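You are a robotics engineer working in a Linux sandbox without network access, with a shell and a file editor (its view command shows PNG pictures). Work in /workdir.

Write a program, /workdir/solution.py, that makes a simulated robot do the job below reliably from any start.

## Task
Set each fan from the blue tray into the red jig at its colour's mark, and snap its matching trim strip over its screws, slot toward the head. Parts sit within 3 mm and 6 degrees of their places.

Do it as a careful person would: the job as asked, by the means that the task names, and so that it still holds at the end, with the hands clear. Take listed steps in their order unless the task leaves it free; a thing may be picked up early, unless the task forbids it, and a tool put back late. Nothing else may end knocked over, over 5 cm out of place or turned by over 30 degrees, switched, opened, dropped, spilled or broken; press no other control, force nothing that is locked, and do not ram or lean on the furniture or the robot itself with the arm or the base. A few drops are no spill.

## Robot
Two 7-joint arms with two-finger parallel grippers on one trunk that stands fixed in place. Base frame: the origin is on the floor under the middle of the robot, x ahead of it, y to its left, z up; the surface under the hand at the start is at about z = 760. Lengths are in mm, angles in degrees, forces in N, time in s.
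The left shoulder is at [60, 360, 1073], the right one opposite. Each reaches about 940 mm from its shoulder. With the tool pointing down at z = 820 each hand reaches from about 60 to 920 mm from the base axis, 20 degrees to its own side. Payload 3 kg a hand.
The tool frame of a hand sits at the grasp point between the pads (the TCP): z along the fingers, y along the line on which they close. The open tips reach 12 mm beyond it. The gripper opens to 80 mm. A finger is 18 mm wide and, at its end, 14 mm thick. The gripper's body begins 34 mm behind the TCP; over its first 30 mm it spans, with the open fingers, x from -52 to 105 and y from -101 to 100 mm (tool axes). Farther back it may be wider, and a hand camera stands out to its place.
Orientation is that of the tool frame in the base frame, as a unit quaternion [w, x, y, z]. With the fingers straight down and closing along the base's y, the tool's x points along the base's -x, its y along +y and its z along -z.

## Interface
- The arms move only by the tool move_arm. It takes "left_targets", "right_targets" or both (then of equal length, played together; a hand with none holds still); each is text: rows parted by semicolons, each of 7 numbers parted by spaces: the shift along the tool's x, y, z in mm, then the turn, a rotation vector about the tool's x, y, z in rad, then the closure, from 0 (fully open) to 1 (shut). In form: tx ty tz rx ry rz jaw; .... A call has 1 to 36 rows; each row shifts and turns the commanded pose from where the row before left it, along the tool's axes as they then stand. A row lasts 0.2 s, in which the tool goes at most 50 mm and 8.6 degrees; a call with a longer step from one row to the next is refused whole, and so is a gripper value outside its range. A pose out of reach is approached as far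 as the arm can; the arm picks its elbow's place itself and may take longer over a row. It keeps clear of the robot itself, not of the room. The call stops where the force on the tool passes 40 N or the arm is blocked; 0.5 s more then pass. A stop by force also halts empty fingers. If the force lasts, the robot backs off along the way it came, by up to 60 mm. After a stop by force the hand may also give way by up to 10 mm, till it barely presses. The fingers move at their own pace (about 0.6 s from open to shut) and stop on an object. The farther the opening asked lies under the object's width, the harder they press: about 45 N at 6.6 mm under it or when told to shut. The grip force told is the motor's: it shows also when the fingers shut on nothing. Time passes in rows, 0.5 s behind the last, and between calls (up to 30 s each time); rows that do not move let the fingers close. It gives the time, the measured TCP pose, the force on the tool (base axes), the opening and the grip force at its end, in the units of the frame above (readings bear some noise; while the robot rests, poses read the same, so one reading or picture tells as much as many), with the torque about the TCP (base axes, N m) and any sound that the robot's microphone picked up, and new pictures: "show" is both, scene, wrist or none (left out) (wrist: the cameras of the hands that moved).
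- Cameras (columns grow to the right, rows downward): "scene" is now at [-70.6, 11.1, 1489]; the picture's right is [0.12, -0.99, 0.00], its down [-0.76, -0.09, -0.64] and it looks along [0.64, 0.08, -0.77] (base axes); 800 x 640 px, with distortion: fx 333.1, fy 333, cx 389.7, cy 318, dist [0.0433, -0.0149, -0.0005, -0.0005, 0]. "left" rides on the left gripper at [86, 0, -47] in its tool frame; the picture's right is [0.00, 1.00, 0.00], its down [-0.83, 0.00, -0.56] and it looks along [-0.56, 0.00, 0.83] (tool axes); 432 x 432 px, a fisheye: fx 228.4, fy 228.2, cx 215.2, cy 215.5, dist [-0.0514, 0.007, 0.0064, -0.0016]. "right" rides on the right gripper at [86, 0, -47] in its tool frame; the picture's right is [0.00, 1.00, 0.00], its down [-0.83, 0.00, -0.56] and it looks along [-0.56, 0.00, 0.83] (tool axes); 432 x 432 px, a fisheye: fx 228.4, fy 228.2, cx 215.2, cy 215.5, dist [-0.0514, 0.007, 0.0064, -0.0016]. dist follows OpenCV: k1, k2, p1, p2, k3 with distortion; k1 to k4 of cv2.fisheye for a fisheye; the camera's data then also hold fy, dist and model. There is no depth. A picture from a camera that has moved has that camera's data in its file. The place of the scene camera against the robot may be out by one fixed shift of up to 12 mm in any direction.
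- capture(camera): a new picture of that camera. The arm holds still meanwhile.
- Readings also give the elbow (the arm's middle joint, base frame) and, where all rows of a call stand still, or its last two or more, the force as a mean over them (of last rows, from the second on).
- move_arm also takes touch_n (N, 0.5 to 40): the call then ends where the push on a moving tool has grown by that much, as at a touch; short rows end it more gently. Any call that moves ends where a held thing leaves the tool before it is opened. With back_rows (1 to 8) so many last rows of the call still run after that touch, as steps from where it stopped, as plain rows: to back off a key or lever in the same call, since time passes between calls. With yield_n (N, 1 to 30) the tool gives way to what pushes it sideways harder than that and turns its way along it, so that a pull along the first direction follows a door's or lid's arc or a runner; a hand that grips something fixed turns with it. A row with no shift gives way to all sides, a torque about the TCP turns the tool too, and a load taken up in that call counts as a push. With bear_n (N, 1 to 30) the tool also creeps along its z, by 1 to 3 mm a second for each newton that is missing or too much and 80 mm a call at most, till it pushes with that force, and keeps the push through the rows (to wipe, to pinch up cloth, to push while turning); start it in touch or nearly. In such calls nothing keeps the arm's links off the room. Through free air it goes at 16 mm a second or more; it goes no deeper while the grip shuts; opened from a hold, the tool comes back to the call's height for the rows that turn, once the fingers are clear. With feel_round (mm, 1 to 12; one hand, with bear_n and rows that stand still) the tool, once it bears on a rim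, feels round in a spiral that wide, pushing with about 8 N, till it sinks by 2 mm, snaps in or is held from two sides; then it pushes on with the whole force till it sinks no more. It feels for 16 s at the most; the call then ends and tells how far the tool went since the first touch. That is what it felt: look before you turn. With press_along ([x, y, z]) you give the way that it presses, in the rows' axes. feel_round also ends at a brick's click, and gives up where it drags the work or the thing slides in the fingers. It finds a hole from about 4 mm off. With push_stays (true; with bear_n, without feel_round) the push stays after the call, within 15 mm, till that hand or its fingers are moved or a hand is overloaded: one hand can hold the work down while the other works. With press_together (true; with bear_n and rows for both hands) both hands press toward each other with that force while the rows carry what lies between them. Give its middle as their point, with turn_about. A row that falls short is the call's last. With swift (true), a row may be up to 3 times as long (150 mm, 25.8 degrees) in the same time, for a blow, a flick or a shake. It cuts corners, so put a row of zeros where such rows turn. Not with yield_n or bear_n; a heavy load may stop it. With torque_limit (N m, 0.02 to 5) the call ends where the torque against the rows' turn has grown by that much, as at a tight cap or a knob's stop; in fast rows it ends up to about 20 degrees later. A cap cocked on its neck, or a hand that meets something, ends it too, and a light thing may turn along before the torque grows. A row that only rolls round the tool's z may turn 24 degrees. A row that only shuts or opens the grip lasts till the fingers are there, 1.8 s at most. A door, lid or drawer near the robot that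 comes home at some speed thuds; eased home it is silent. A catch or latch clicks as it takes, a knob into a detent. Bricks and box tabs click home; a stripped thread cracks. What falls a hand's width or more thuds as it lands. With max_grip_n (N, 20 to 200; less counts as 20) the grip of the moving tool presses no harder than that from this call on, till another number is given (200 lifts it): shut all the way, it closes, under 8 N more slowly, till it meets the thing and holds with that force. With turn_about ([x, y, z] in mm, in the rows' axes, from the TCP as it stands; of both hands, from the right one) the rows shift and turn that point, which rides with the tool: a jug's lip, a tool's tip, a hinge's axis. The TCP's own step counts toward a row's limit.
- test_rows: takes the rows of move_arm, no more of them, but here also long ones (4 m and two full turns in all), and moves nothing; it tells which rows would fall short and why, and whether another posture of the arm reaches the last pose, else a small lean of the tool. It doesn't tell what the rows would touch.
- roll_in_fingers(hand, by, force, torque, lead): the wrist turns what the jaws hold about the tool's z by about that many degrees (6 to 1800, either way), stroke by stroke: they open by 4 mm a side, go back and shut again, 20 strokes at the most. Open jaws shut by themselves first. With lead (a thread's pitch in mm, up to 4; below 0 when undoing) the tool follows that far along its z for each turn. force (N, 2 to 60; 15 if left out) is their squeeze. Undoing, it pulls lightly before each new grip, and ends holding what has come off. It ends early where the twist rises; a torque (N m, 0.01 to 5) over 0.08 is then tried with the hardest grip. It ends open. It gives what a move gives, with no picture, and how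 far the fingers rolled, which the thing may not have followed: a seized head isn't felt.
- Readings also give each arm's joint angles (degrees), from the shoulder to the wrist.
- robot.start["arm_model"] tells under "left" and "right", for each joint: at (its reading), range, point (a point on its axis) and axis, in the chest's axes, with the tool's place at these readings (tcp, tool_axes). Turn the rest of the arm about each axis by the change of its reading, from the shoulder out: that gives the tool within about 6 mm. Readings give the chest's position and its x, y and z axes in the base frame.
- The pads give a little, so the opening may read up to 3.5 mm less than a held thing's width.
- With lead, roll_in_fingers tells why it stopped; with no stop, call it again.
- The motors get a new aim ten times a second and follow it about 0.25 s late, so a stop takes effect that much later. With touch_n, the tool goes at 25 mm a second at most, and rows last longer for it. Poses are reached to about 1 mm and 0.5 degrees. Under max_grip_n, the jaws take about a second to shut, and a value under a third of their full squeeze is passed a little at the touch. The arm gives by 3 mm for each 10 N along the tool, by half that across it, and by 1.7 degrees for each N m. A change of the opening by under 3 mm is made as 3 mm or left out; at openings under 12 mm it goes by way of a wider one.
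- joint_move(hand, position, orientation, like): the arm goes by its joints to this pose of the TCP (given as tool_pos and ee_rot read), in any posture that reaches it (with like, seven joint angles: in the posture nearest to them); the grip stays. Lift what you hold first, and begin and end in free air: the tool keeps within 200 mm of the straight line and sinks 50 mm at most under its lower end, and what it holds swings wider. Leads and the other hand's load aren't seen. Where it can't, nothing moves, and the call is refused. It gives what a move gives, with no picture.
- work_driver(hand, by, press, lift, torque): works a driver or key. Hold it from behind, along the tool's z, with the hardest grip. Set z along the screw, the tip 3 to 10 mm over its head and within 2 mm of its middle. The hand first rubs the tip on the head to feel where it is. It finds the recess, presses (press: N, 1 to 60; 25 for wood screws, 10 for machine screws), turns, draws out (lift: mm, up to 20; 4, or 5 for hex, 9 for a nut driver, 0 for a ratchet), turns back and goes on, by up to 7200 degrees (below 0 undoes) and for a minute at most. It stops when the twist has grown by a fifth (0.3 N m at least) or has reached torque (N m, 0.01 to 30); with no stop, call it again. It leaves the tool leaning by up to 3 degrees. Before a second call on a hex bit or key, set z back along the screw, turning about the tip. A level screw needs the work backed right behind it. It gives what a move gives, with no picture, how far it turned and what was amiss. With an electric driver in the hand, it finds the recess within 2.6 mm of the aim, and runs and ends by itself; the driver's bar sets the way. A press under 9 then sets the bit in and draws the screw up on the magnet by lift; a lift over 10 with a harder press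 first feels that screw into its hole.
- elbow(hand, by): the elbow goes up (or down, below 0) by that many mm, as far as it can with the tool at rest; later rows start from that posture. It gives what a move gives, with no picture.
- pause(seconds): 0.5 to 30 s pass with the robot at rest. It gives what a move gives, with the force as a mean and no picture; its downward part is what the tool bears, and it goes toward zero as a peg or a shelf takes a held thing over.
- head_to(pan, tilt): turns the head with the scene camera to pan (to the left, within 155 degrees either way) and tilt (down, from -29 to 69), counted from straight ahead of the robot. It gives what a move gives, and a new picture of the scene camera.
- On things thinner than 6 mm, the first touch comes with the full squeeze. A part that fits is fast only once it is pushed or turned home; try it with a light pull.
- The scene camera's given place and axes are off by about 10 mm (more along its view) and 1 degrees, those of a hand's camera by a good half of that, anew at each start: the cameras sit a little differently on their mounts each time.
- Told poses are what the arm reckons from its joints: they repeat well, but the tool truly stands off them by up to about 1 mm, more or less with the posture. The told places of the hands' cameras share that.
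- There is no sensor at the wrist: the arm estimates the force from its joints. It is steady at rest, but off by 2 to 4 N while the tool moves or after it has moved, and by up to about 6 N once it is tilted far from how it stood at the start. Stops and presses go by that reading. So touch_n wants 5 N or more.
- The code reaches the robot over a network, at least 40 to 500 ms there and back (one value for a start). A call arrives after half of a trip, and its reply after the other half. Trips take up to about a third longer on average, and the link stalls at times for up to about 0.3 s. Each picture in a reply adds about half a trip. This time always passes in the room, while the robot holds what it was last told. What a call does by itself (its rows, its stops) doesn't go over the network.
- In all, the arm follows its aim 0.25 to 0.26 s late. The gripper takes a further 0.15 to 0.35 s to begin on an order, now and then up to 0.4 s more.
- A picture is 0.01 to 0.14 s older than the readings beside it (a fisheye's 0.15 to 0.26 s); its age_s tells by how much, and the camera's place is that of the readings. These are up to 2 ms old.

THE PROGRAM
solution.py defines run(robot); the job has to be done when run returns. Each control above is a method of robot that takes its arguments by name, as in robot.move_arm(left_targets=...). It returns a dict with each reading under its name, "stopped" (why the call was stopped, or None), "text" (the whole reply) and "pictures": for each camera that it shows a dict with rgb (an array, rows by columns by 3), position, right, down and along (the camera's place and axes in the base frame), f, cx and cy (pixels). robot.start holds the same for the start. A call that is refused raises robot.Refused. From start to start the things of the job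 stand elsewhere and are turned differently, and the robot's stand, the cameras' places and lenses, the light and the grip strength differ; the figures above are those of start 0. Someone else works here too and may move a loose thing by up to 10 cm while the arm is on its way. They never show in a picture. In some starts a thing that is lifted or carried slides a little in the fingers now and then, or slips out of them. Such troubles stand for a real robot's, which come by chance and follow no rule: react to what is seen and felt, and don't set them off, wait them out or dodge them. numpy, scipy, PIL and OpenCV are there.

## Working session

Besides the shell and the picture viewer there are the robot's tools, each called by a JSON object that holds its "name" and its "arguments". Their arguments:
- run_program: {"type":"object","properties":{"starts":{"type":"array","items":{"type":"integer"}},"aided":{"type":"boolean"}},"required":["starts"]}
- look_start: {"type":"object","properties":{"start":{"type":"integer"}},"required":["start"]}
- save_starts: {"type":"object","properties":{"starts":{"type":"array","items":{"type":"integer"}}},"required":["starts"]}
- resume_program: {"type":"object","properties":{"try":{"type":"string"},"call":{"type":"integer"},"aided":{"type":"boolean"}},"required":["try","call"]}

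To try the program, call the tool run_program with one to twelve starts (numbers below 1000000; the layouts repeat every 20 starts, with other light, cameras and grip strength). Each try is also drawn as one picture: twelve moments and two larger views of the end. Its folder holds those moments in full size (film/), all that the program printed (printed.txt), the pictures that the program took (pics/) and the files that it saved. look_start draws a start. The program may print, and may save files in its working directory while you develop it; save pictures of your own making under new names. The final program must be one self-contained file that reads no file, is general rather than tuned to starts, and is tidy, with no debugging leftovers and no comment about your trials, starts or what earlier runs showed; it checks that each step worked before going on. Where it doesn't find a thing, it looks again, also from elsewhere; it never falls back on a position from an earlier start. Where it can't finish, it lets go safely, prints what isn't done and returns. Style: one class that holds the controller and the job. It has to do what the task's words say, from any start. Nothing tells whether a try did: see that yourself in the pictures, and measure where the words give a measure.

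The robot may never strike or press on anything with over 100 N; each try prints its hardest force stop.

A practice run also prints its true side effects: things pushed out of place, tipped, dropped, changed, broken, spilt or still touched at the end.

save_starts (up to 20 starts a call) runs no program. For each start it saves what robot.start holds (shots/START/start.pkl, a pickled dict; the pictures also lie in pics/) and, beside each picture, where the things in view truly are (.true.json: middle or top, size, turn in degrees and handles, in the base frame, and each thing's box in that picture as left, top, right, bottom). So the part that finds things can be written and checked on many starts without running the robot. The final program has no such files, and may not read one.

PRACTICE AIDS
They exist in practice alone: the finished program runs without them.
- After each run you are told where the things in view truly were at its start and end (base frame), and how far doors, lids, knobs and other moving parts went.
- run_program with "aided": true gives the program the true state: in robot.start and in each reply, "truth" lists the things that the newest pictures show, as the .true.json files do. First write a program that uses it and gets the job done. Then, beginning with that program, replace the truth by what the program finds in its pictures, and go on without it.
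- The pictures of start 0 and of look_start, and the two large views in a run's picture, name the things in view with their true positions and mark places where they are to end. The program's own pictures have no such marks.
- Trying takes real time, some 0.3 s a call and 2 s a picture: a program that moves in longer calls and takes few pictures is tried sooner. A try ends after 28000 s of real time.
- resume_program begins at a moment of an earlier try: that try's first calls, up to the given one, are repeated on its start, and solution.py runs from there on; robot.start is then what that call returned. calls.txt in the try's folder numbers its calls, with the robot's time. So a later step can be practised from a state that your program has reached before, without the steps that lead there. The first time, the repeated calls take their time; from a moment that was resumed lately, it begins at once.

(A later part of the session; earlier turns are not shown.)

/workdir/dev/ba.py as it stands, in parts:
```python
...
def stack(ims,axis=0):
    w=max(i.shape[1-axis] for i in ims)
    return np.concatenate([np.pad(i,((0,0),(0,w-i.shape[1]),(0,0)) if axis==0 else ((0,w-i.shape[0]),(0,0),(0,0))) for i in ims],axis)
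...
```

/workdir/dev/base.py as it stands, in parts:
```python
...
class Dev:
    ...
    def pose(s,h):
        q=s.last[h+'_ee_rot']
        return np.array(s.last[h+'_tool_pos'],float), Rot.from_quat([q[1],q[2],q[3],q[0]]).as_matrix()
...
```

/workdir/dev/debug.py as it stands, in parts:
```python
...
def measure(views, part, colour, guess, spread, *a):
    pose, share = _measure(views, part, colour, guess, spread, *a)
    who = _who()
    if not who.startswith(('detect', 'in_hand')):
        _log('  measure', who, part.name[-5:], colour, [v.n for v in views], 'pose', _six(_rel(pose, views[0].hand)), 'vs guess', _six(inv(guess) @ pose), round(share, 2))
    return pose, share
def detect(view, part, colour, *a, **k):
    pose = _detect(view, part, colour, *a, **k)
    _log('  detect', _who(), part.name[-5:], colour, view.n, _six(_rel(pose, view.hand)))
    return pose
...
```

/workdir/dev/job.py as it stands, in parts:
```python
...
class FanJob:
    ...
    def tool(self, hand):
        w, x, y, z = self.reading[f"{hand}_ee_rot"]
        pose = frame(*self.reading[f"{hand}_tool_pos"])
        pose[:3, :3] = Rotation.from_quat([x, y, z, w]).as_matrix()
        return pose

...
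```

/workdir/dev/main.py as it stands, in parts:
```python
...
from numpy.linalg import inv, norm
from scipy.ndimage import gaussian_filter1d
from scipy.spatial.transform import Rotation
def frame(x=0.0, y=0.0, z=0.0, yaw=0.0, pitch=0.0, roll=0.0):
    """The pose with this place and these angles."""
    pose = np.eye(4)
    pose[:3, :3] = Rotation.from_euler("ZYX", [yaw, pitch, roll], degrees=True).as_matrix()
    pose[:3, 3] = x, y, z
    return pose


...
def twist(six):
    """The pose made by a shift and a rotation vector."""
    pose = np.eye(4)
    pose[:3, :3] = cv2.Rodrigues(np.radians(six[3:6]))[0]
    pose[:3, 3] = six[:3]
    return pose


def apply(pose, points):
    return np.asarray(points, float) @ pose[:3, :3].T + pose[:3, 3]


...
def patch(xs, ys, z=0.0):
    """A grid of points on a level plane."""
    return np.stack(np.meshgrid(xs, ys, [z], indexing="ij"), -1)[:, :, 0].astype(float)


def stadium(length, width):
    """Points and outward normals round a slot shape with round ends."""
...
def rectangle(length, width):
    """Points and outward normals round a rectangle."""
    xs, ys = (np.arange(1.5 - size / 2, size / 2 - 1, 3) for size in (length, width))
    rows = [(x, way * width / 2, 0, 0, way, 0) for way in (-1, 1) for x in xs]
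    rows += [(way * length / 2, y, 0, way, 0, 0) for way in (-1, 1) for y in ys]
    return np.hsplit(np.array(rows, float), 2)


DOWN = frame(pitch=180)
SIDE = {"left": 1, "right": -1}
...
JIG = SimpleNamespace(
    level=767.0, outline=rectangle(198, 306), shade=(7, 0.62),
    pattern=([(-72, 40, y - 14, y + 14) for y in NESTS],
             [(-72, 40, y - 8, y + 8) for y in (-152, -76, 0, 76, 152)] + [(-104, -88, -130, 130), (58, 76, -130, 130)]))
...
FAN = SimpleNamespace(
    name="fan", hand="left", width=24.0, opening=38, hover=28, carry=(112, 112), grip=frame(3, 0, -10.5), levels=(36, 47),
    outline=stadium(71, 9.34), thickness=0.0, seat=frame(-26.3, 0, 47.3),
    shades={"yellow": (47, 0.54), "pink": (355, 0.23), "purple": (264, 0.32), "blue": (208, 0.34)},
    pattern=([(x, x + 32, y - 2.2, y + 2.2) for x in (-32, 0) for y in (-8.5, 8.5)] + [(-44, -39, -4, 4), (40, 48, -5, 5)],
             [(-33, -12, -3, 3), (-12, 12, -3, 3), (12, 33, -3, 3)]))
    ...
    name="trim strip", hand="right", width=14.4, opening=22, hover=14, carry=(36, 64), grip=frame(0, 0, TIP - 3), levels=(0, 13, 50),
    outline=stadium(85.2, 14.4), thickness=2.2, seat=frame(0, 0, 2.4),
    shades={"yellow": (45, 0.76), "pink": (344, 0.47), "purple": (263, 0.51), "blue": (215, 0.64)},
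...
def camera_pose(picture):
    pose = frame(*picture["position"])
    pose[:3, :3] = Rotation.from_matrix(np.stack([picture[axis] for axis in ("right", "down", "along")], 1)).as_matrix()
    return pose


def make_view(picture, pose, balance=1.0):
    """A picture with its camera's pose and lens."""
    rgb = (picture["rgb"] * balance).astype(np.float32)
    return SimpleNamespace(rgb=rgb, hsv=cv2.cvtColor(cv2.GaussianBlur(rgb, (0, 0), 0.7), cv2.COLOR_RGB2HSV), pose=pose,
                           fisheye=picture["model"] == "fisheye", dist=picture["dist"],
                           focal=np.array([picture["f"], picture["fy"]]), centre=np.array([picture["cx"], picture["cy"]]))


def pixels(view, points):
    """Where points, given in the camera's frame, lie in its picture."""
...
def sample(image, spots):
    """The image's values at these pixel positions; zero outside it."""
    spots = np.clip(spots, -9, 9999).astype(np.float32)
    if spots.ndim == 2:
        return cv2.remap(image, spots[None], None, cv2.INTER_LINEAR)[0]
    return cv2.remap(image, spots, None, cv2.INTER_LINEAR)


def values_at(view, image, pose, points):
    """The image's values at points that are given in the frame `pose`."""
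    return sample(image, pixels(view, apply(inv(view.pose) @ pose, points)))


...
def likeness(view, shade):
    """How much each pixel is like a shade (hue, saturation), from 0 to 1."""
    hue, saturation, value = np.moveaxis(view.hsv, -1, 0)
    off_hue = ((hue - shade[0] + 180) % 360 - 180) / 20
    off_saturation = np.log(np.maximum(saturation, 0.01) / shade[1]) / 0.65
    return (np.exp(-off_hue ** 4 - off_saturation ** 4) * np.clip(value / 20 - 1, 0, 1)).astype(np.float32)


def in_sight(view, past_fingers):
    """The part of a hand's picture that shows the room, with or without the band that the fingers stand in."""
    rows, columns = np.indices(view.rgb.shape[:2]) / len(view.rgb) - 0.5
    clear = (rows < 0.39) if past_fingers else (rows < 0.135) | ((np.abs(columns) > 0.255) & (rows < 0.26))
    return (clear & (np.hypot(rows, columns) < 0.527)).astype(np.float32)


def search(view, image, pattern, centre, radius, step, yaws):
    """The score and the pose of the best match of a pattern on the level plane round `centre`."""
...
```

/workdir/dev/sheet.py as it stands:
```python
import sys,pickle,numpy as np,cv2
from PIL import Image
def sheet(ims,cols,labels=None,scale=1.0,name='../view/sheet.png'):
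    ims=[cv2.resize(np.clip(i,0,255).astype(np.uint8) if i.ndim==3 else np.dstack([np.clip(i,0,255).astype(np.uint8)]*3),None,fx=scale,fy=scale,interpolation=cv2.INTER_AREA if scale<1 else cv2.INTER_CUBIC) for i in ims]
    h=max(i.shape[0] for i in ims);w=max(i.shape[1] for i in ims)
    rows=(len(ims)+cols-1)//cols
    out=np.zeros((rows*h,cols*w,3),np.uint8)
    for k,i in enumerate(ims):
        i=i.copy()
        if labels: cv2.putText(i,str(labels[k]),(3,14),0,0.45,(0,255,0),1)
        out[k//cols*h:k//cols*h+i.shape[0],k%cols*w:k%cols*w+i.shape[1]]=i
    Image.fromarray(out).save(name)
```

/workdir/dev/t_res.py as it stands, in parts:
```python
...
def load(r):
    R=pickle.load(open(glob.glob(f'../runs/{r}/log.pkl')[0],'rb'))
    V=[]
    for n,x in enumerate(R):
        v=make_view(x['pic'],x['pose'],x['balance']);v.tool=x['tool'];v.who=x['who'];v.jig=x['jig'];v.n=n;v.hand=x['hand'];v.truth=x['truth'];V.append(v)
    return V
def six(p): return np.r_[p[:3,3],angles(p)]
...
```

View /workdir/view/sheet.png

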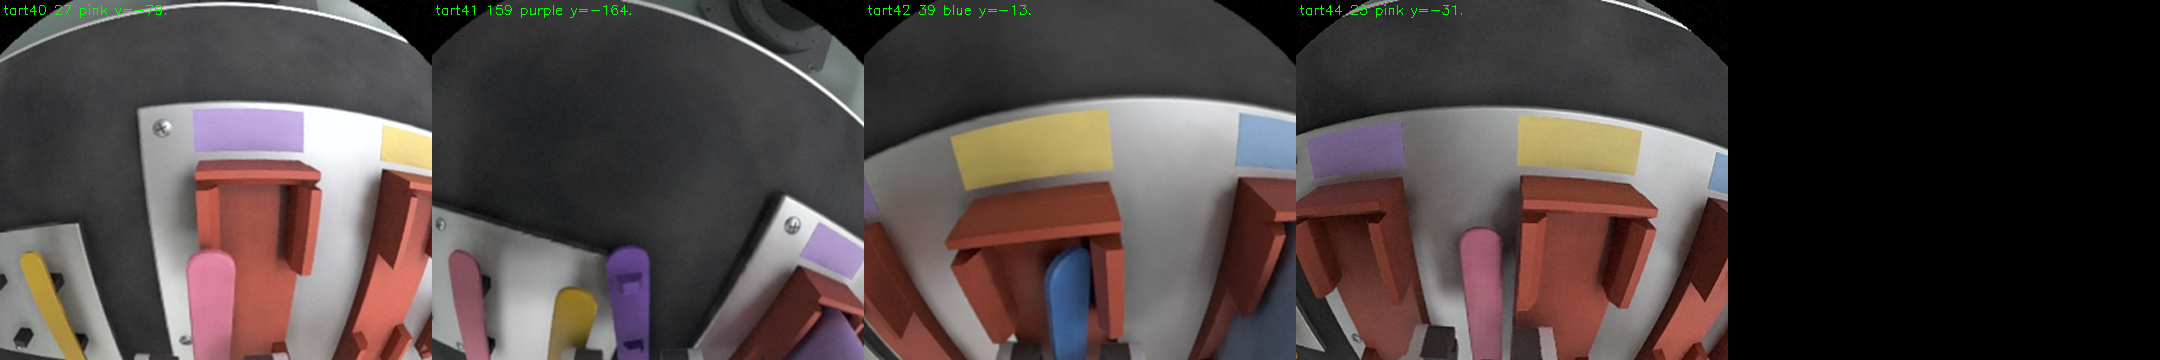

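```bash
cd /workdir/dev && cat > t_mask.py <<'E'
from t_res import *
cases=[('012_start41',14,'pink'),('012_start41',82,'yellow'),('012_start43',14,'pink'),('012_start45',67,'blue'),('012_start45',200,'purple'),('012_start43',82,'yellow')]
ims=[];ms=[]
for r,i,c in cases:
    R=pickle.load(open(f'../runs/{r}/log.pkl','rb'));x=R[i];v=make_view(x['pic'],x['pose'],x['balance'])
    ims.append(v.rgb[:300,60:380]);ms.append(likeness(v,FAN.shades[c])[:300,60:380]*255)
sheet(ims+ms,6)
E
python t_mask.py
```

```text
(no output)
```

View /workdir/view/sheet.png

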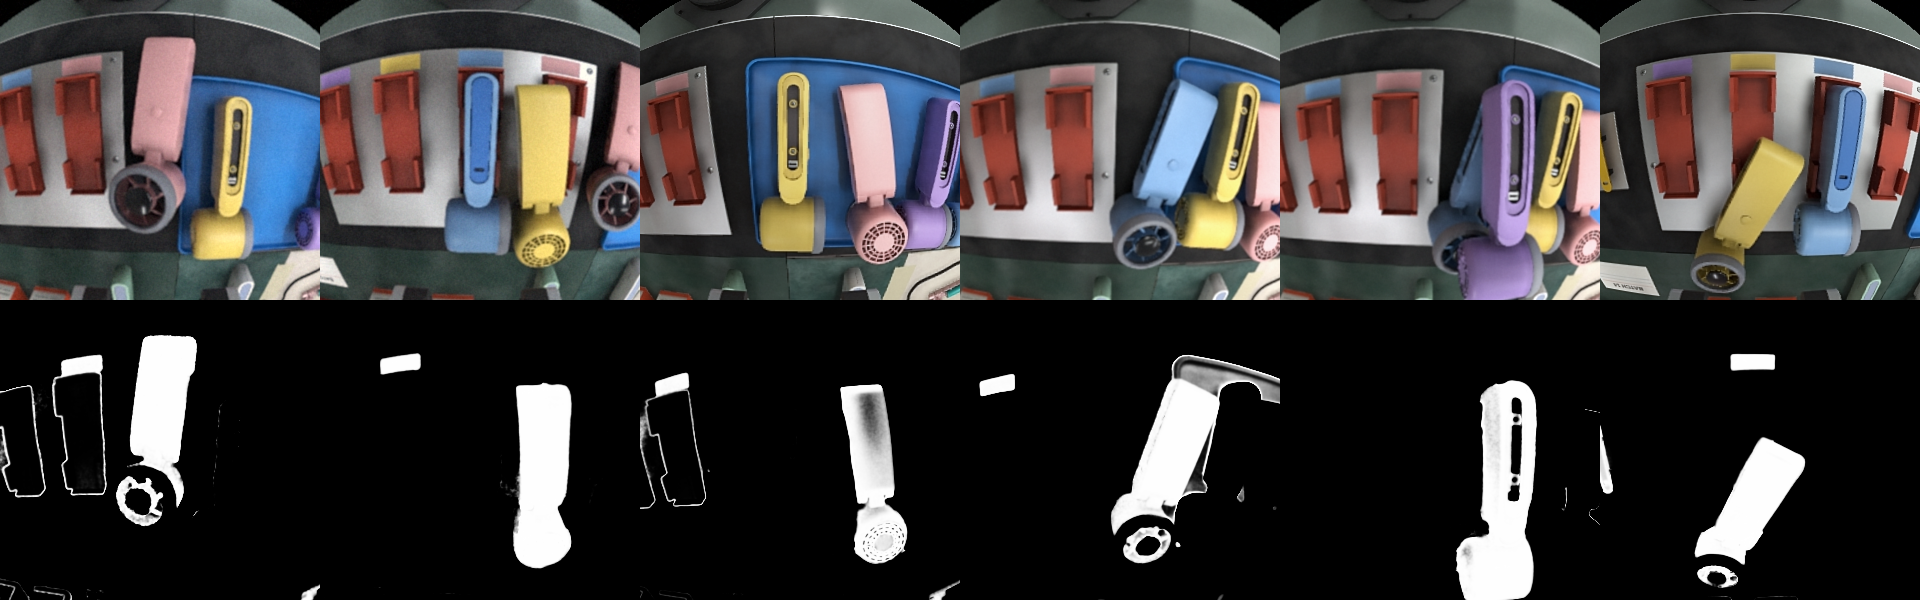

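```bash
cd /workdir/dev && python - <<'E'
s=open('main.py').read()
s=s.replace("import gaussian_filter1d","import gaussian_filter, gaussian_filter1d")
s=s.replace('''DOWN = frame(pitch=180)''','''def within(along, across, length, width):
    """Whether points lie in a slot shape with round ends."""
    return np.hypot(np.maximum(np.abs(along) - (length - width) / 2, 0), across) < width / 2


def fan_shape(x, y, z):
    """Which points lie in a fan, and which of them have its colour."""
    handle = within(x - 11, y, 113, 24) & (np.abs(z + 18.3) < 20.7)
    head = within(x - 100, z + 17, 57, 57) & (np.abs(y) < 30.5)
    return handle | head, (y < 22.5) & ~(within(x, y, 71, 9.3) & (z > -5))


def strip_shape(x, y, z):
    """Which points lie in a strip with a margin round it, and which of them have its colour."""
    return within(x, y, 95.2, 24.4) & (np.abs(z + 1.2) < 1.2), within(x, y, 85.2, 14.4)


def skin(shape):
    """Points strewn evenly over a shape, their normals, and for each 1 if it has the thing's colour, or else -1."""
    grid = np.mgrid[-55:135, -36:36, -52:18] + 0.3
    solid, coloured = shape(*grid)
    normals = -np.stack(np.gradient(gaussian_filter(solid * 1.0, 0.7))).reshape(3, -1).T
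    area = np.cumsum(norm(normals, axis=1))
    rng = np.random.default_rng(0)
    chosen = rng.permutation(np.searchsorted(area, (np.arange(1500) + rng.random(1500)) * area[-1] / 1500))
    return grid.reshape(3, -1).T[chosen], normals[chosen] / norm(normals[chosen], axis=1, keepdims=True), 2.0 * coloured.ravel()[chosen] - 1


DOWN = frame(pitch=180)''')
s=s.replace('''    outline=stadium(71, 9.34),''','''    skin=skin(fan_shape), middle=frame(11, 0, -18.3), rolls=(0, 90, 180, -90),
    outline=stadium(71, 9.34),''')
s=s.replace('''    outline=stadium(85.2, 14.4),''','''    skin=skin(strip_shape), middle=frame(0, 0, -1.2), rolls=(0, 50, -50),
    outline=stadium(85.2, 14.4),''')
s+='''

def locate(views, part, colour, centre, spread):
    """The pose of a part that may lie any way round, found by its silhouettes, and how well they agree, up to 1."""
    points, normals, signs = part.skin
    points = points - part.middle[:3, 3]
    images = [(2 * likeness(view, part.shades[colour]) - 1) * in_sight(view, False) for view in views]

    def agreement(sixes, count):
        turns = Rotation.from_euler("ZYX", sixes[:, 3:], degrees=True).as_matrix().transpose(0, 2, 1)
        places, outward = points[:count] @ turns + sixes[:, None, :3], normals[:count] @ turns
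        gained = shown = 0
        for view, image in zip(views, images):
            rays = view.pose[:3, 3] - places
            areas = np.maximum(np.sum(rays * outward, 2), 0) / norm(rays, axis=2) ** 3
            gained += np.sum(areas * signs[:count] * sample(image, pixels(view, -rays @ view.pose[:3, :3])), 1)
            shown += areas.sum(1)
        return gained, gained / shown

    def fittest(sixes, count, kept):
        return sixes[np.argsort(-agreement(sixes, count)[0])[:kept]]

    rng = np.random.default_rng(0)
    finds = []
    for roll in part.rolls:
        sixes = fittest(np.r_[centre, 0, 0, roll] + rng.uniform(-1, 1, (12000, 6)) * np.r_[spread, 180, 15, 20], 60, 60)
        for size, count in zip(np.geomspace(1, 0.04, 16), np.geomspace(100, 1500, 16).astype(int)):
            children = np.tile(sixes, (200 // len(sixes), 1))
            children += size * rng.normal(0, (10, 10, 10, 10, 10, 20), children.shape) * (rng.random(children.shape) < 0.6)
            sixes = fittest(np.vstack([sixes, children]), count, int(30 * size) + 3)
        finds.append(sixes[0])
    gained, share = agreement(np.array(finds), 1500)
    return frame(*finds[np.argmax(gained)]) @ inv(part.middle), share[np.argmax(gained)]
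'''
open('main.py','w').write(s)
E
cat > t_loc.py <<'E'
from t_res import *
import time
def views(r,idx):
    R=pickle.load(open(f'../runs/{r}/log.pkl','rb'));out=[]
    for i in idx:
        x=R[i];v=make_view(x['pic'],x['pose'],x['balance']);v.jig=x['jig'];v.tool=x['tool'];out.append(v)
    return out
def paint(v,pose,part,k=1.5,size=130):
    P,N,S=part.skin;W=apply(pose,P);uv=pixels(v,apply(inv(v.pose),W));f=np.sum((v.pose[:3,3]-W)*(N@pose[:3,:3].T),1)>0
    c=np.clip(uv.mean(0).astype(int),size,432-size)
    im=cv2.resize(np.clip(v.rgb,0,255).astype(np.uint8)[c[1]-size:c[1]+size,c[0]-size*2//3:c[0]+size*2//3],None,fx=k,fy=k)
    for p,s in zip(uv[f],S[f]): cv2.circle(im,tuple(((p-c+[size*2//3,size]+.5)*k-.5).round().astype(int).tolist()),0,(0,255,0) if s>0 else (255,0,0),-1)
    return im
if __name__=='__main__':
    ims=[]
    for r,idx,c,ctr in [('012_start41',(14,16,17),'pink',(0,186)),('012_start41',(82,83,84),'yellow',(0,35)),('012_start43',(14,16,17),'pink',(0,235)),('012_start45',(67,68,69),'blue',(0,157)),('012_start45',(200,201,202),'purple',(0,154)),('012_start43',(82,85,87),'yellow',(0,-38)),('012_start40',(63,64,65),'purple',(0,-42)),('011_start26',(10,11),'pink',(0,290))]:
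        V=views(r,idx);J=V[0].jig;t=time.time()
        p,s=locate(V,FAN,c,apply(J,(*ctr,50)),(110,110,40))
        print(r,c,[(inv(J)@v.tool)[:3,3].round().tolist() for v in V],six(inv(J)@p),round(s,2),round(time.time()-t,1))
        ims+=[paint(v,p,FAN) for v in V[:2]]
    sheet(ims,8,scale=0.92)
E
python t_loc.py
```

```text
012_start41 pink [[14.0, 186.0, 172.0], [-0.0, 320.0, 210.0], [1.0, 160.0, 210.0]] [-71.67 108.41 119.81  56.1  -49.82  59.51] 1.0 2.8
012_start41 yellow [[16.0, 36.0, 171.0], [-22.0, 34.0, 210.0], [1.0, 319.0, 210.0]] [-53.04 109.98 111.05 -92.87 -39.73 112.91] 1.0 2.6
012_start43 pink [[9.0, 234.0, 171.0], [0.0, 320.0, 210.0], [-0.0, 160.0, 210.0]] [ -33.96  310.55  115.81 -123.78  -34.19  108.31] 1.0 2.7
012_start45 blue [[2.0, 158.0, 171.0], [-35.0, 158.0, 210.0], [1.0, 320.0, 210.0]] [ -22.92  212.55  118.31 -139.39  -33.     67.53] 1.0 2.8
012_start45 purple [[-4.0, 153.0, 172.0], [13.0, 220.0, 108.0], [-27.0, 213.0, 208.0]] [  14.42  262.49  105.96 -145.34   -5.53   95.01] 1.0 2.9
012_start43 yellow [[12.0, -38.0, 172.0], [-1.0, 160.0, 210.0], [-2.0, -0.0, 211.0]] [ 16.6  -39.85 115.87 163.81 -38.92  64.09] 0.99 2.8
012_start40 purple [[9.0, -41.0, 174.0], [-12.0, 13.0, 110.0], [-41.0, 4.0, 63.0]] [-11.36 -17.43  80.66 152.12 -14.47  34.66] 1.0 2.9
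011_start26 pink [[-1.0, 319.0, 211.0], [9.0, 295.0, 101.0]] [-100.42  406.74  105.63  -88.66  -15.94   22.72] 1.0 2.1
```

View /workdir/view/sheet.png

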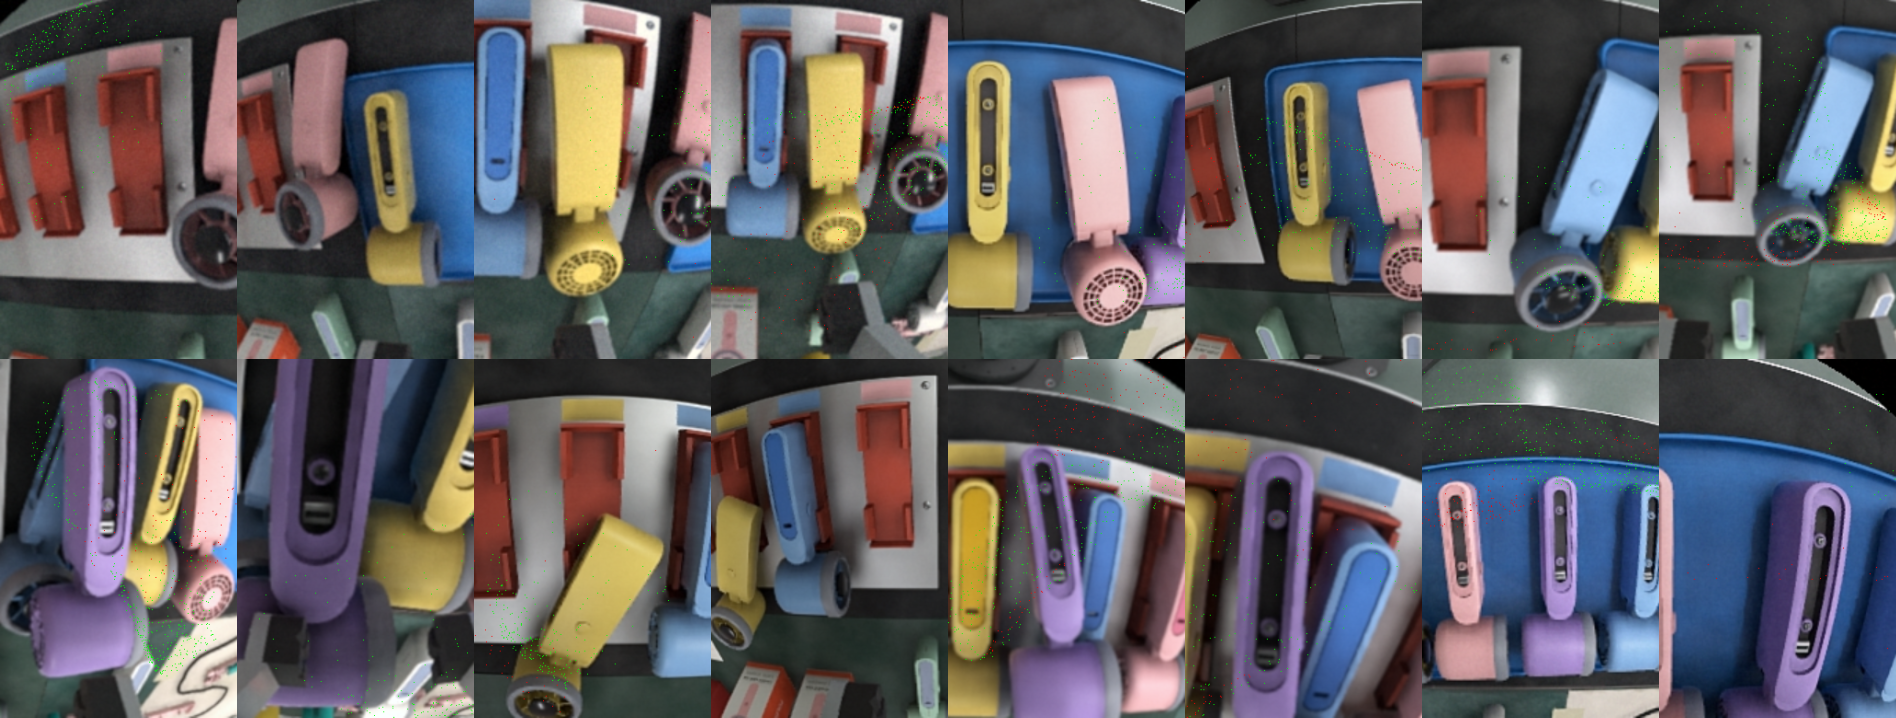

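```bash
cd /workdir/dev && python - <<'E'
s=open('main.py').read()
s=s.replace('''            gained += np.sum(areas * signs[:count] * sample(image, pixels(view, -rays @ view.pose[:3, :3])), 1)
            shown += areas.sum(1)''','''            seen = sample(image, pixels(view, -rays @ view.pose[:3, :3]))
            gained += np.sum(areas * np.where(coloured[:count], seen, -np.maximum(seen, 0)), 1)
            shown += areas @ coloured[:count]''')
s=s.replace("points, normals, signs = part.skin","points, normals, coloured = part.skin")
s=s.replace("2.0 * coloured.ravel()[chosen] - 1","coloured.ravel()[chosen]").replace("and for each 1 if it has the thing's colour, or else -1.","and whether each has the thing's colour.")
s=s.replace('''            areas = np.maximum(np.sum(rays * outward, 2), 0) / norm(rays, axis=2) ** 3''','''            areas = np.maximum(np.sum(rays * outward, 2), 0) / np.maximum(norm(rays, axis=2), 100) ** 3''')
open('main.py','w').write(s)
E
python t_loc.py | sed 's/\[\[.*\]\]//'
```

```text
012_start41 pink  [-70.05 173.32  19.88  -7.03  20.53 114.78] 0.7 3.0
012_start41 yellow  [-23.04 107.01  41.05   7.24   4.42 -81.77] 0.87 2.8
012_start43 pink  [ -19.23  305.15   -2.17   12.51  -12.34 -164.83] 0.55 2.8
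012_start45 blue  [-53.88 201.68  13.08 -17.33  25.51 161.69] 0.79 2.7
012_start45 purple  [ -45.24  197.78   34.93    1.68   -8.85 -179.01] 0.46 2.7
012_start43 yellow  [ 17.16 -49.08  34.51 -24.91   8.26  97.89] 0.86 2.6
012_start40 purple  [ -36.31   11.79   15.35    5.2   -21.72 -165.33] 0.36 2.7
011_start26 pink  [ -25.61  290.96    2.09   -0.68    5.91 -179.28] 0.56 1.8
```

View /workdir/view/sheet.png

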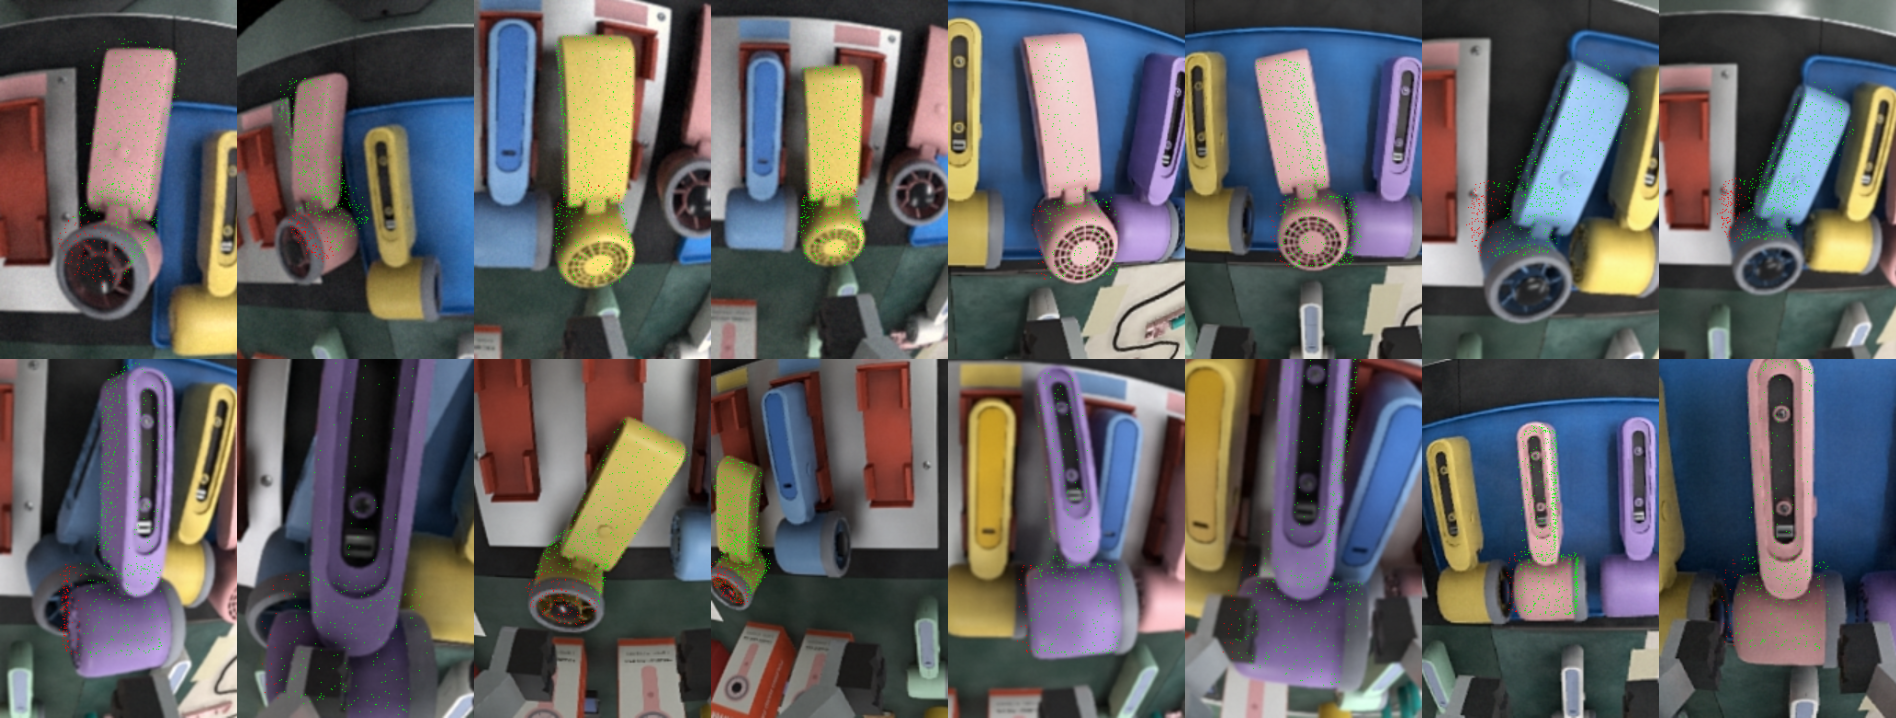

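```bash
cd /workdir/dev && cat > t_shape.py <<'E'
from t_loc import *
from scipy.optimize import minimize
def hull(v,pose,P,k=3):
    uv=pixels(v,apply(inv(v.pose)@pose,P));im=np.zeros((432*k,432*k),np.uint8)
    cv2.fillConvexPoly(im,cv2.convexHull(np.round(((uv+.5)*k-.5)).astype(np.int32)),1);return im
a=np.linspace(0,2*np.pi,40)
def parts(q):
    x0,x1,zb,hx,hz,r,y0,y1,y2=q
    out=[]
    O=stadium(x1-x0,24)[0]+[(x0+x1)/2,0,0]
    for lo,hi in ((-99,-15),(-20,15),(10,45),(40,99)):
        S=O[(O[:,0]>lo)&(O[:,0]<hi)];out.append(np.vstack([S+[0,0,2.4],S+[0,0,zb]]))
    ring=lambda y:np.stack([hx+r*np.cos(a),y+0*a,hz+r*np.sin(a)],1)
    return out,np.vstack([ring(y0),ring(y1)]),np.vstack([ring(y1),ring(y2)])
def render(v,pose,q):
    H,head,ring=parts(q);h=np.max([hull(v,pose,P) for P in H],0);c=hull(v,pose,head);g=hull(v,pose,ring)
    c=c*(1-g) if (inv(pose)@v.pose)[1,3]>q[7] else c
    return cv2.resize(np.maximum(h,c).astype(np.float32),(432,432),interpolation=cv2.INTER_AREA)
D=[]
for r,idx,c,p in [('012_start41',(14,16,17),'pink',(-70,175,25,-7,0,90)),('012_start43',(14,16,17),'pink',(-19,323,22,10,0,-90)),('012_start43',(82,85,87),'yellow',(17,-49,34,-20,5,90)),('012_start43',(10,16,17),'yellow',None),('012_start41',(10,16,17),'yellow',None)]:
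    V=views(r,idx);J=V[0].jig
    if p is None:
        g=detect(V[0],FAN,c,V[0].tool[:3,3],200,[J[2,3]+36]);g,s=measure(V,FAN,c,g,(3,3,5,1,4,3));print(six(inv(J)@g),s)
    D.append([V,[likeness(v,FAN.shades[c])*in_sight(v,False) for v in V],g if p is None else J@frame(*p),p is None])
def cost(d,pose,q): return -sum(np.sum(render(v,pose,q)*(2*m-1)) for v,m in zip(d[0],d[1]))
q=np.array([-45.5,67.5,-39,104,-17,28.5,-30.5,22.5,30.5])
for it in range(3):
    for d in D:
        if not d[3]:
            r=minimize(lambda s:cost(d,d[2]@twist(s),q),np.zeros(6),method='Nelder-Mead',options=dict(initial_simplex=np.vstack([np.zeros(6),np.eye(6)*6/(it+1)]),maxfev=200));d[2]=d[2]@twist(r.x)
    r=minimize(lambda z:sum(cost(d,d[2],z) for d in D),q,method='Nelder-Mead',options=dict(initial_simplex=np.vstack([q,q+np.eye(9)*3/(it+1)]),maxfev=200));q=r.x;print(q,r.fun)
ims=[]
for d in D:
    print(six(inv(d[0][0].jig)@d[2]))
    for v in d[0][:2]:
        m=cv2.resize(render(v,d[2],q),None,fx=2,fy=2)>.5;im=cv2.resize(v.rgb,None,fx=2,fy=2);im[cv2.morphologyEx(m.astype(np.uint8),cv2.MORPH_GRADIENT,np.ones((2,2)))>0]=(0,255,0)
        y,x=np.nonzero(m);ims.append(im[max(y.min()-10,0):y.max()+50,max(x.min()-20,0):x.max()+20])
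sheet(ims,10,scale=.85)
E
time python t_shape.py
```

```text
[-32.81 234.47  36.4   -2.27  -3.81  -0.1 ] 0.9814814814814815
[-14.11 253.4   36.95   2.02  -3.34  -0.23] 0.9953703703703703
[-45.01  71.22 -38.05 101.93 -16.74  27.5  -28.32  19.35  31.43] -53838.59765625
[-45.    70.73 -37.33 101.46 -16.79  27.41 -28.17  19.22  32.38] -54833.05078125
[-44.96  70.42 -36.7  101.4  -16.78  27.32 -28.13  19.14  32.76] -55057.25
[-69.17 174.27  11.14  -6.11  -9.96 105.59]
[-29.37 319.77  12.38  10.18 -10.51 -80.47]
[ 17.86 -48.35  35.39 -25.18   4.32  90.8 ]
[-32.81 234.47  36.4   -2.27  -3.81  -0.1 ]
[-14.11 253.4   36.95   2.02  -3.34  -0.23]
real	0m30.161s
user	0m34.378s
sys	0m2.979s
```

View /workdir/view/sheet.png

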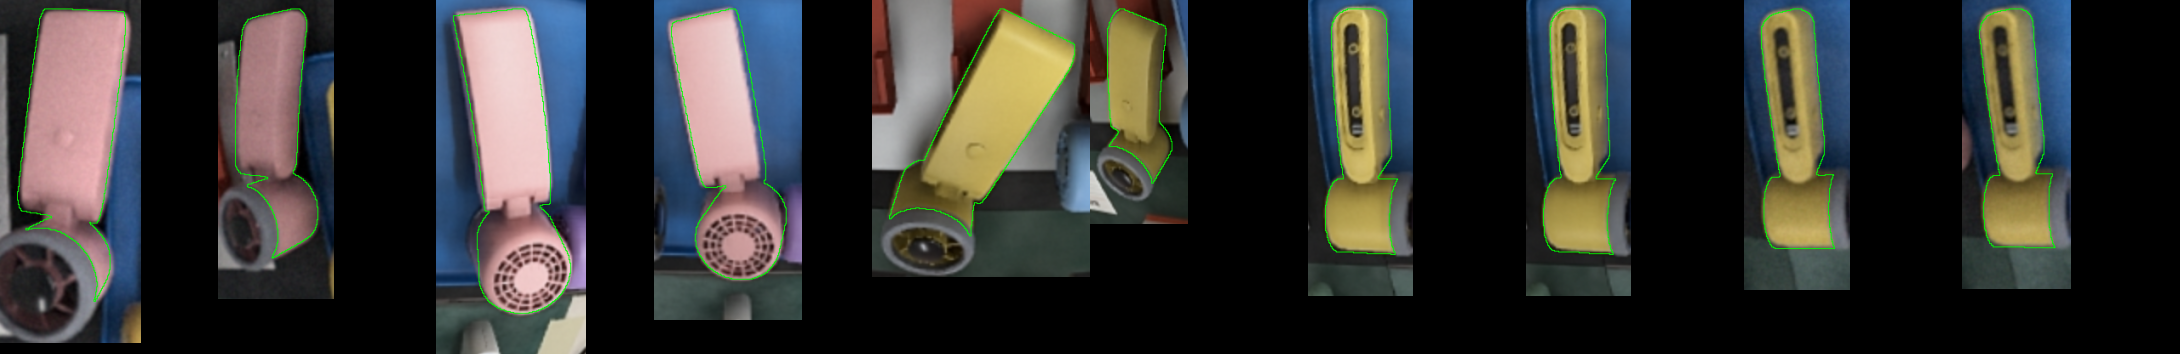

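```bash
cd /workdir/dev && python - <<'E'
s=open('main.py').read()
s=s.replace('''    handle = within(x - 11, y, 113, 24) & (np.abs(z + 18.3) < 20.7)
    head = within(x - 100, z + 17, 57, 57) & (np.abs(y) < 30.5)
    return handle | head, (y < 22.5) & ~(within(x, y, 71, 9.3) & (z > -5))''','''    handle = within(x - 12, y, 114, 24) & (np.abs(z + 17.4) < 19.8)
    head = within(x - 101.5, z + 17, 55, 55) & (np.abs(y - 0.5) < 29)
    return handle | head, (y < 19.5) & ~(within(x, y, 71, 9.3) & (z > -5))''')
s=s.replace("middle=frame(11, 0, -18.3)","middle=frame(12, 0, -17.4)")
a=s.index('        gained = shown = 0');b=s.index('    rng = np.random.default_rng(0)\n    finds')
s=s[:a]+'''        shares = []
        for view, image in zip(views, images):
            rays = view.pose[:3, 3] - places
            areas = np.maximum(np.sum(rays * outward, 2), 0) / norm(rays, axis=2) ** 3
            seen = sample(image, pixels(view, -rays @ view.pose[:3, :3]))
            gains = np.where(coloured[:count], seen, -np.maximum(seen, 0))
            shares.append(np.sum(areas * gains, 1) / (areas @ coloured[:count] + 1e-12))
        return np.mean(shares, 0)

    def fittest(sixes, count, kept):
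        return sixes[np.argsort(-agreement(sixes, count))[:kept]]

'''+s[b:]
s=s.replace('''    gained, share = agreement(np.array(finds), 1500)
    return frame(*finds[np.argmax(gained)]) @ inv(part.middle), share[np.argmax(gained)]''','''    shares = agreement(np.array(finds), 1500)
    if DEBUG: print(np.c_[np.array(finds), shares])
    return frame(*finds[np.argmax(shares)]) @ inv(part.middle), shares.max()''')
s=s.replace("DOWN = frame(pitch=180)","DEBUG = False\nDOWN = frame(pitch=180)")
open('main.py','w').write(s)
E
python t_loc.py | sed 's/\[\[.*\]\]//'
```

```text
012_start41 pink  [-33.85 203.67   2.05 174.36  -4.58  91.07] 0.82 2.5
012_start41 yellow  [-18.54  86.2   20.33   1.51   3.33 167.95] 0.92 2.4
012_start43 pink  [  44.63  313.88   21.82   21.05   39.85 -157.48] 0.62 2.4
012_start45 blue  [-11.94 219.86  15.41 168.87   3.19  79.52] 0.81 2.3
012_start45 purple  [-44.24 198.8   73.83   4.22  -4.04   0.03] 0.75 2.3
012_start43 yellow  [ 20.29 -49.34  32.25 -25.45   6.2   94.21] 0.9 2.3
012_start40 purple  [-44.95   5.28  45.33   9.89 -13.26   8.24] 0.57 2.3
011_start26 pink  [  44.86  292.86    2.62  -10.68   43.83 -173.53] 0.87 1.6
```

```bash
cd /workdir/dev && python - <<'E'
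s=open('main.py').read()
a=s.index('def within(');b=s.index('DEBUG = False')
s=s[:a]+'''def prism(length, width, top, bottom, pose=np.eye(4)):
    """The corners of an upright body on a slot shape."""
    rim = stadium(length, width)[0]
    rim = rim[np.abs(rim[:, 0]) > (length - width) / 2 - 0.1]
    return apply(pose, np.vstack([rim + (0, 0, top), rim + (0, 0, bottom)]))


'''+s[b:]
s=s.replace("from scipy.ndimage import gaussian_filter, gaussian_filter1d","from scipy.ndimage import gaussian_filter1d")
s=s.replace('''    skin=skin(fan_shape), middle=frame(12, 0, -17.4), rolls=(0, 90, 180, -90),
''','''    middle=frame(12, 0, -17.4), rolls=(0, 90, 180, -90),
    bodies=[prism(114, 24, 2.4, -37.2, frame(x=12)), prism(55, 55, 19.5, -28.5, frame(101.5, 0, -17, roll=-90))],
    blanks=[(prism(71, 9.3, 0, 0), (0, 0, 1)), (prism(55, 55, 30, 19.5, frame(101.5, 0, -17, roll=-90)), (0, 1, 0))],
''')
s=s.replace('''    skin=skin(strip_shape), middle=frame(0, 0, -1.2), rolls=(0, 50, -50),
''','''    middle=frame(0, 0, -1.2), rolls=(0, 50, -50), bodies=[prism(85.2, 14.4, 0, -2.4)], blanks=[],
''')
a=s.index('def locate(')
s=s[:a]+'''def locate(views, part, colour, centre, radius, heights):
    """The pose of a part that may lie any way round, found by its silhouettes, and how well they agree, up to 1."""
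    ticks = np.linspace(-radius - 130, radius + 130, 300)
    step, grid = ticks[1] - ticks[0], patch(ticks, ticks) + centre
    plans = [values_at(view, (2 * likeness(view, part.shades[colour]) - 1) * in_sight(view, False), np.eye(4), grid) for view in views]
    pieces = [(corners, None) for corners in part.bodies] + part.blanks
    drawn = np.zeros(grid.shape[:2], np.uint8)

    def agreement(sixes):
        turns = Rotation.from_euler("ZYX", sixes[:, 3:], degrees=True).as_matrix().transpose(0, 2, 1)
        gained, covered = np.zeros((2, len(sixes)))
        for view, plan in zip(views, plans):
            eye, shapes = view.pose[:3, 3], []
            for corners, outward in pieces:
                rays = (corners - part.middle[:3, 3]) @ turns + sixes[:, None, :3] - eye
                spots = eye + rays * (centre[2] - eye[2]) / np.minimum(rays[..., 2:], -20) - grid[0, 0]
                shown = np.ones(len(sixes)) if outward is None else np.sum(rays[:, 0] * (outward @ turns), 1) < 0
                shapes.append((np.int32(spots[..., 1::-1] * 16 / step), shown, int(outward is None)))
            for k in range(len(sixes)):
                drawn[:] = 0
                for spots, shown, ink in shapes:
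                    if shown[k]:
                        cv2.fillConvexPoly(drawn, cv2.convexHull(spots[k]), ink, shift=4)
                area = cv2.countNonZero(drawn)
                gained[k] += area * cv2.mean(plan, drawn)[0]
                covered[k] += area
        return np.c_[sixes, gained, gained / (covered + 1)]

    rng = np.random.default_rng(0)
    eye, finds = views[0].pose[:3, 3], []
    likely = grid[(cv2.erode(plans[0], np.ones((3, 3))) > 0.3) & (norm(grid - centre, axis=2) < radius)]
    for roll in part.rolls if len(likely) else ():
        rays = rng.choice(likely, 1000) - eye
        places = eye + rays * (rng.uniform(*heights, (1000, 1)) - eye[2]) / rays[:, 2:]
        tried = agreement(np.c_[places, rng.uniform((-180, -15, roll - 15), (180, 15, roll + 15), (1000, 3))])
        for size in np.geomspace(1, 0.04, 18):
            best = tried[np.argsort(-tried[:, 6])[:int(20 * size) + 2]]
            changes = size * rng.normal(0, (10, 10, 10, 10, 10, 20), (90, 6)) * (rng.random((90, 6)) < 0.5)
            tried = np.vstack([best, agreement(rng.choice(best, 90)[:, :6] + changes)])
        finds.append(tried[np.argmax(tried[:, 6])])
    if DEBUG: print(np.array(finds))
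    *six, _, share = max(finds, key=lambda find: find[6], default=np.zeros(8))
    return frame(*six) @ inv(part.middle), share
'''
open('main.py','w').write(s)
s=open('t_loc.py').read()
a=s.index('def paint');b=s.index("if __name__")
s=s[:a]+'''def paint(v,pose,part,k=1.5,size=130):
    U=[pixels(v,apply(inv(v.pose)@pose,P)) for P in part.bodies+[b[0] for b in part.blanks]]
    c=np.clip(np.vstack(U).mean(0).astype(int),size,432-size)
    im=cv2.resize(np.clip(v.rgb,0,255).astype(np.uint8)[c[1]-size:c[1]+size,c[0]-size*2//3:c[0]+size*2//3],None,fx=k,fy=k)
    for n,u in enumerate(U): cv2.polylines(im,[cv2.convexHull(((u-c+[size*2//3,size]+.5)*k-.5).round().astype(np.int32))],True,(0,255,0) if n<len(part.bodies) else (255,0,0))
    return im
'''+s[b:]
s=s.replace("apply(J,(*ctr,50)),(110,110,40))","apply(J,(*ctr,30)),130,J[2,3]+np.array([10,80]))")
open('t_loc.py','w').write(s)
E
python t_loc.py | sed 's/\[\[.*\]\]//'
```

```text
012_start41 pink  [-68.12 174.44  11.53  -6.62 -10.65 104.4 ] 0.92 1.7
012_start41 yellow  [-24.3  106.33  38.98   6.8    4.01 -87.32] 0.88 1.8
012_start43 pink  [ -18.2   306.02   -3.12    9.64  -11.4  -165.68] 0.6 1.8
012_start45 blue  [-46.61 191.22  21.65 -15.17  -4.79  87.09] 0.88 1.8
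012_start45 purple  [-44.96 198.8   77.18   3.83  -5.84  -1.16] 0.48 1.8
012_start43 yellow  [ 18.5  -48.58  34.36 -25.4    3.97  91.27] 0.92 1.9
012_start40 purple  [-43.33   4.98  51.25   9.32 -18.1    9.18] 0.27 2.0
011_start26 pink  [-26.53 290.77  20.63   4.51 -10.59  -6.2 ] 0.66 1.2
```

View /workdir/view/sheet.png

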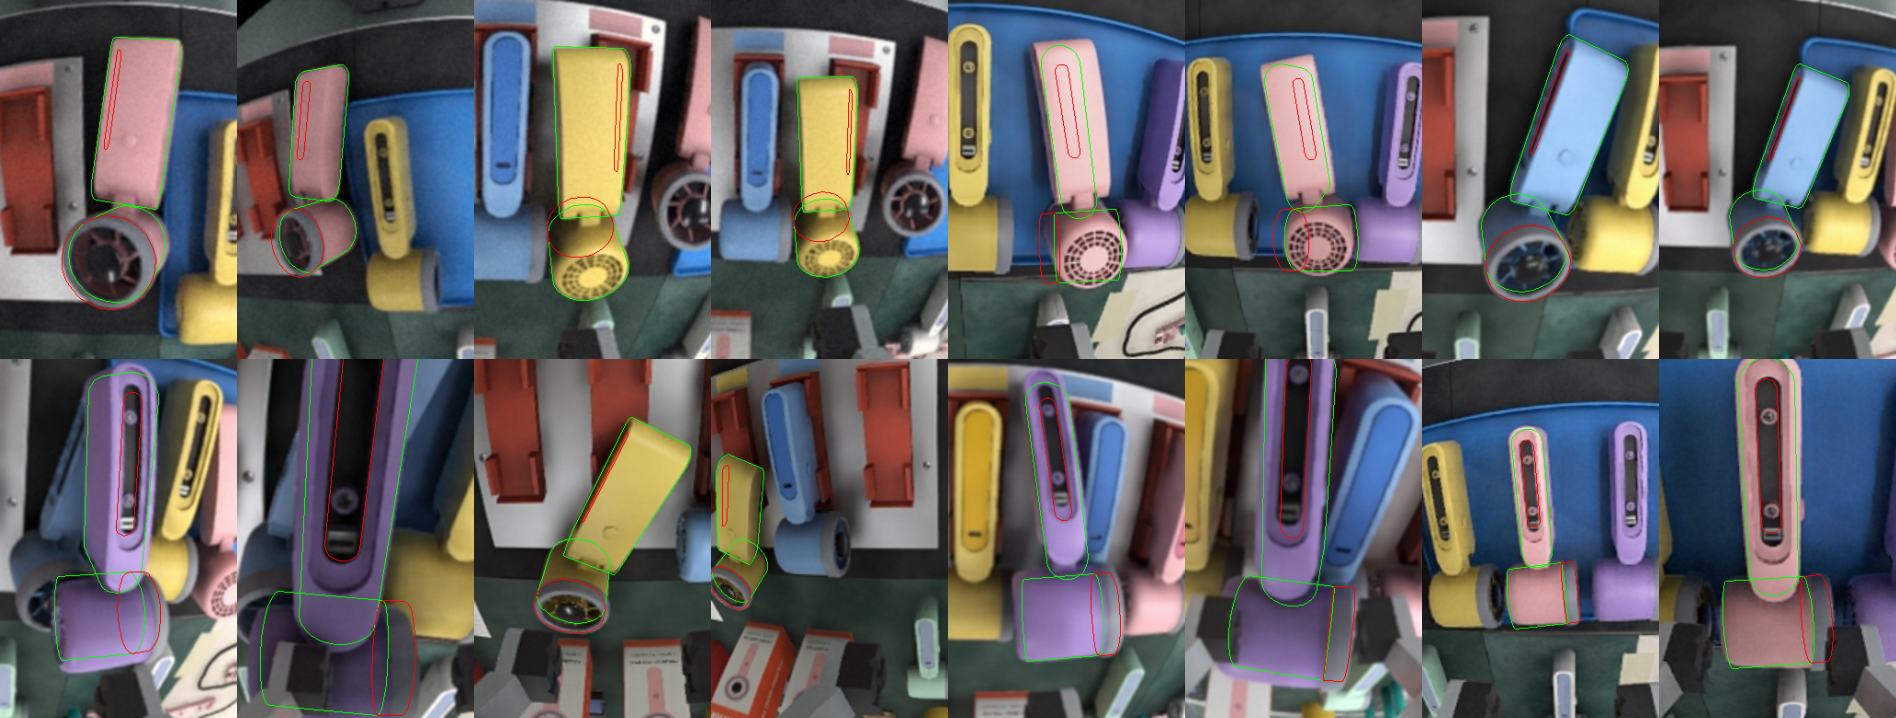

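```bash
cd /workdir/dev && cat > t_bare.py <<'E'
from t_res import *
ims=[]
for d in sorted(glob.glob('../shots/*/start.pkl'))[:20:2]:
    p=pickle.load(open(d,'rb'))['pictures']['scene'];v=make_view(p,camera_pose(p))
    s,J=search(v,likeness(v,JIG.shade),JIG.pattern,(550,0,JIG.level+13),600,4,range(-8,9,4))
    J=raised=frame(z=-20)@J
    g=patch(np.arange(300,-160,-2.5),np.arange(1000,-500,-2.5))
    im=255*(np.clip(values_at(v,v.rgb,J,g),0,255)/255)**.7
    for x,y,a,b in ((-5,720,70,120),(110,-275,50,50)):
        cv2.rectangle(im,(int((1000-y-b)/2.5),int((300-x-a)/2.5)),(int((1000-y+b)/2.5),int((300-x+a)/2.5)),(0,255,0))
    ims.append(im)
sheet(ims,3)
E
python t_bare.py
```

```text
(no output)
```

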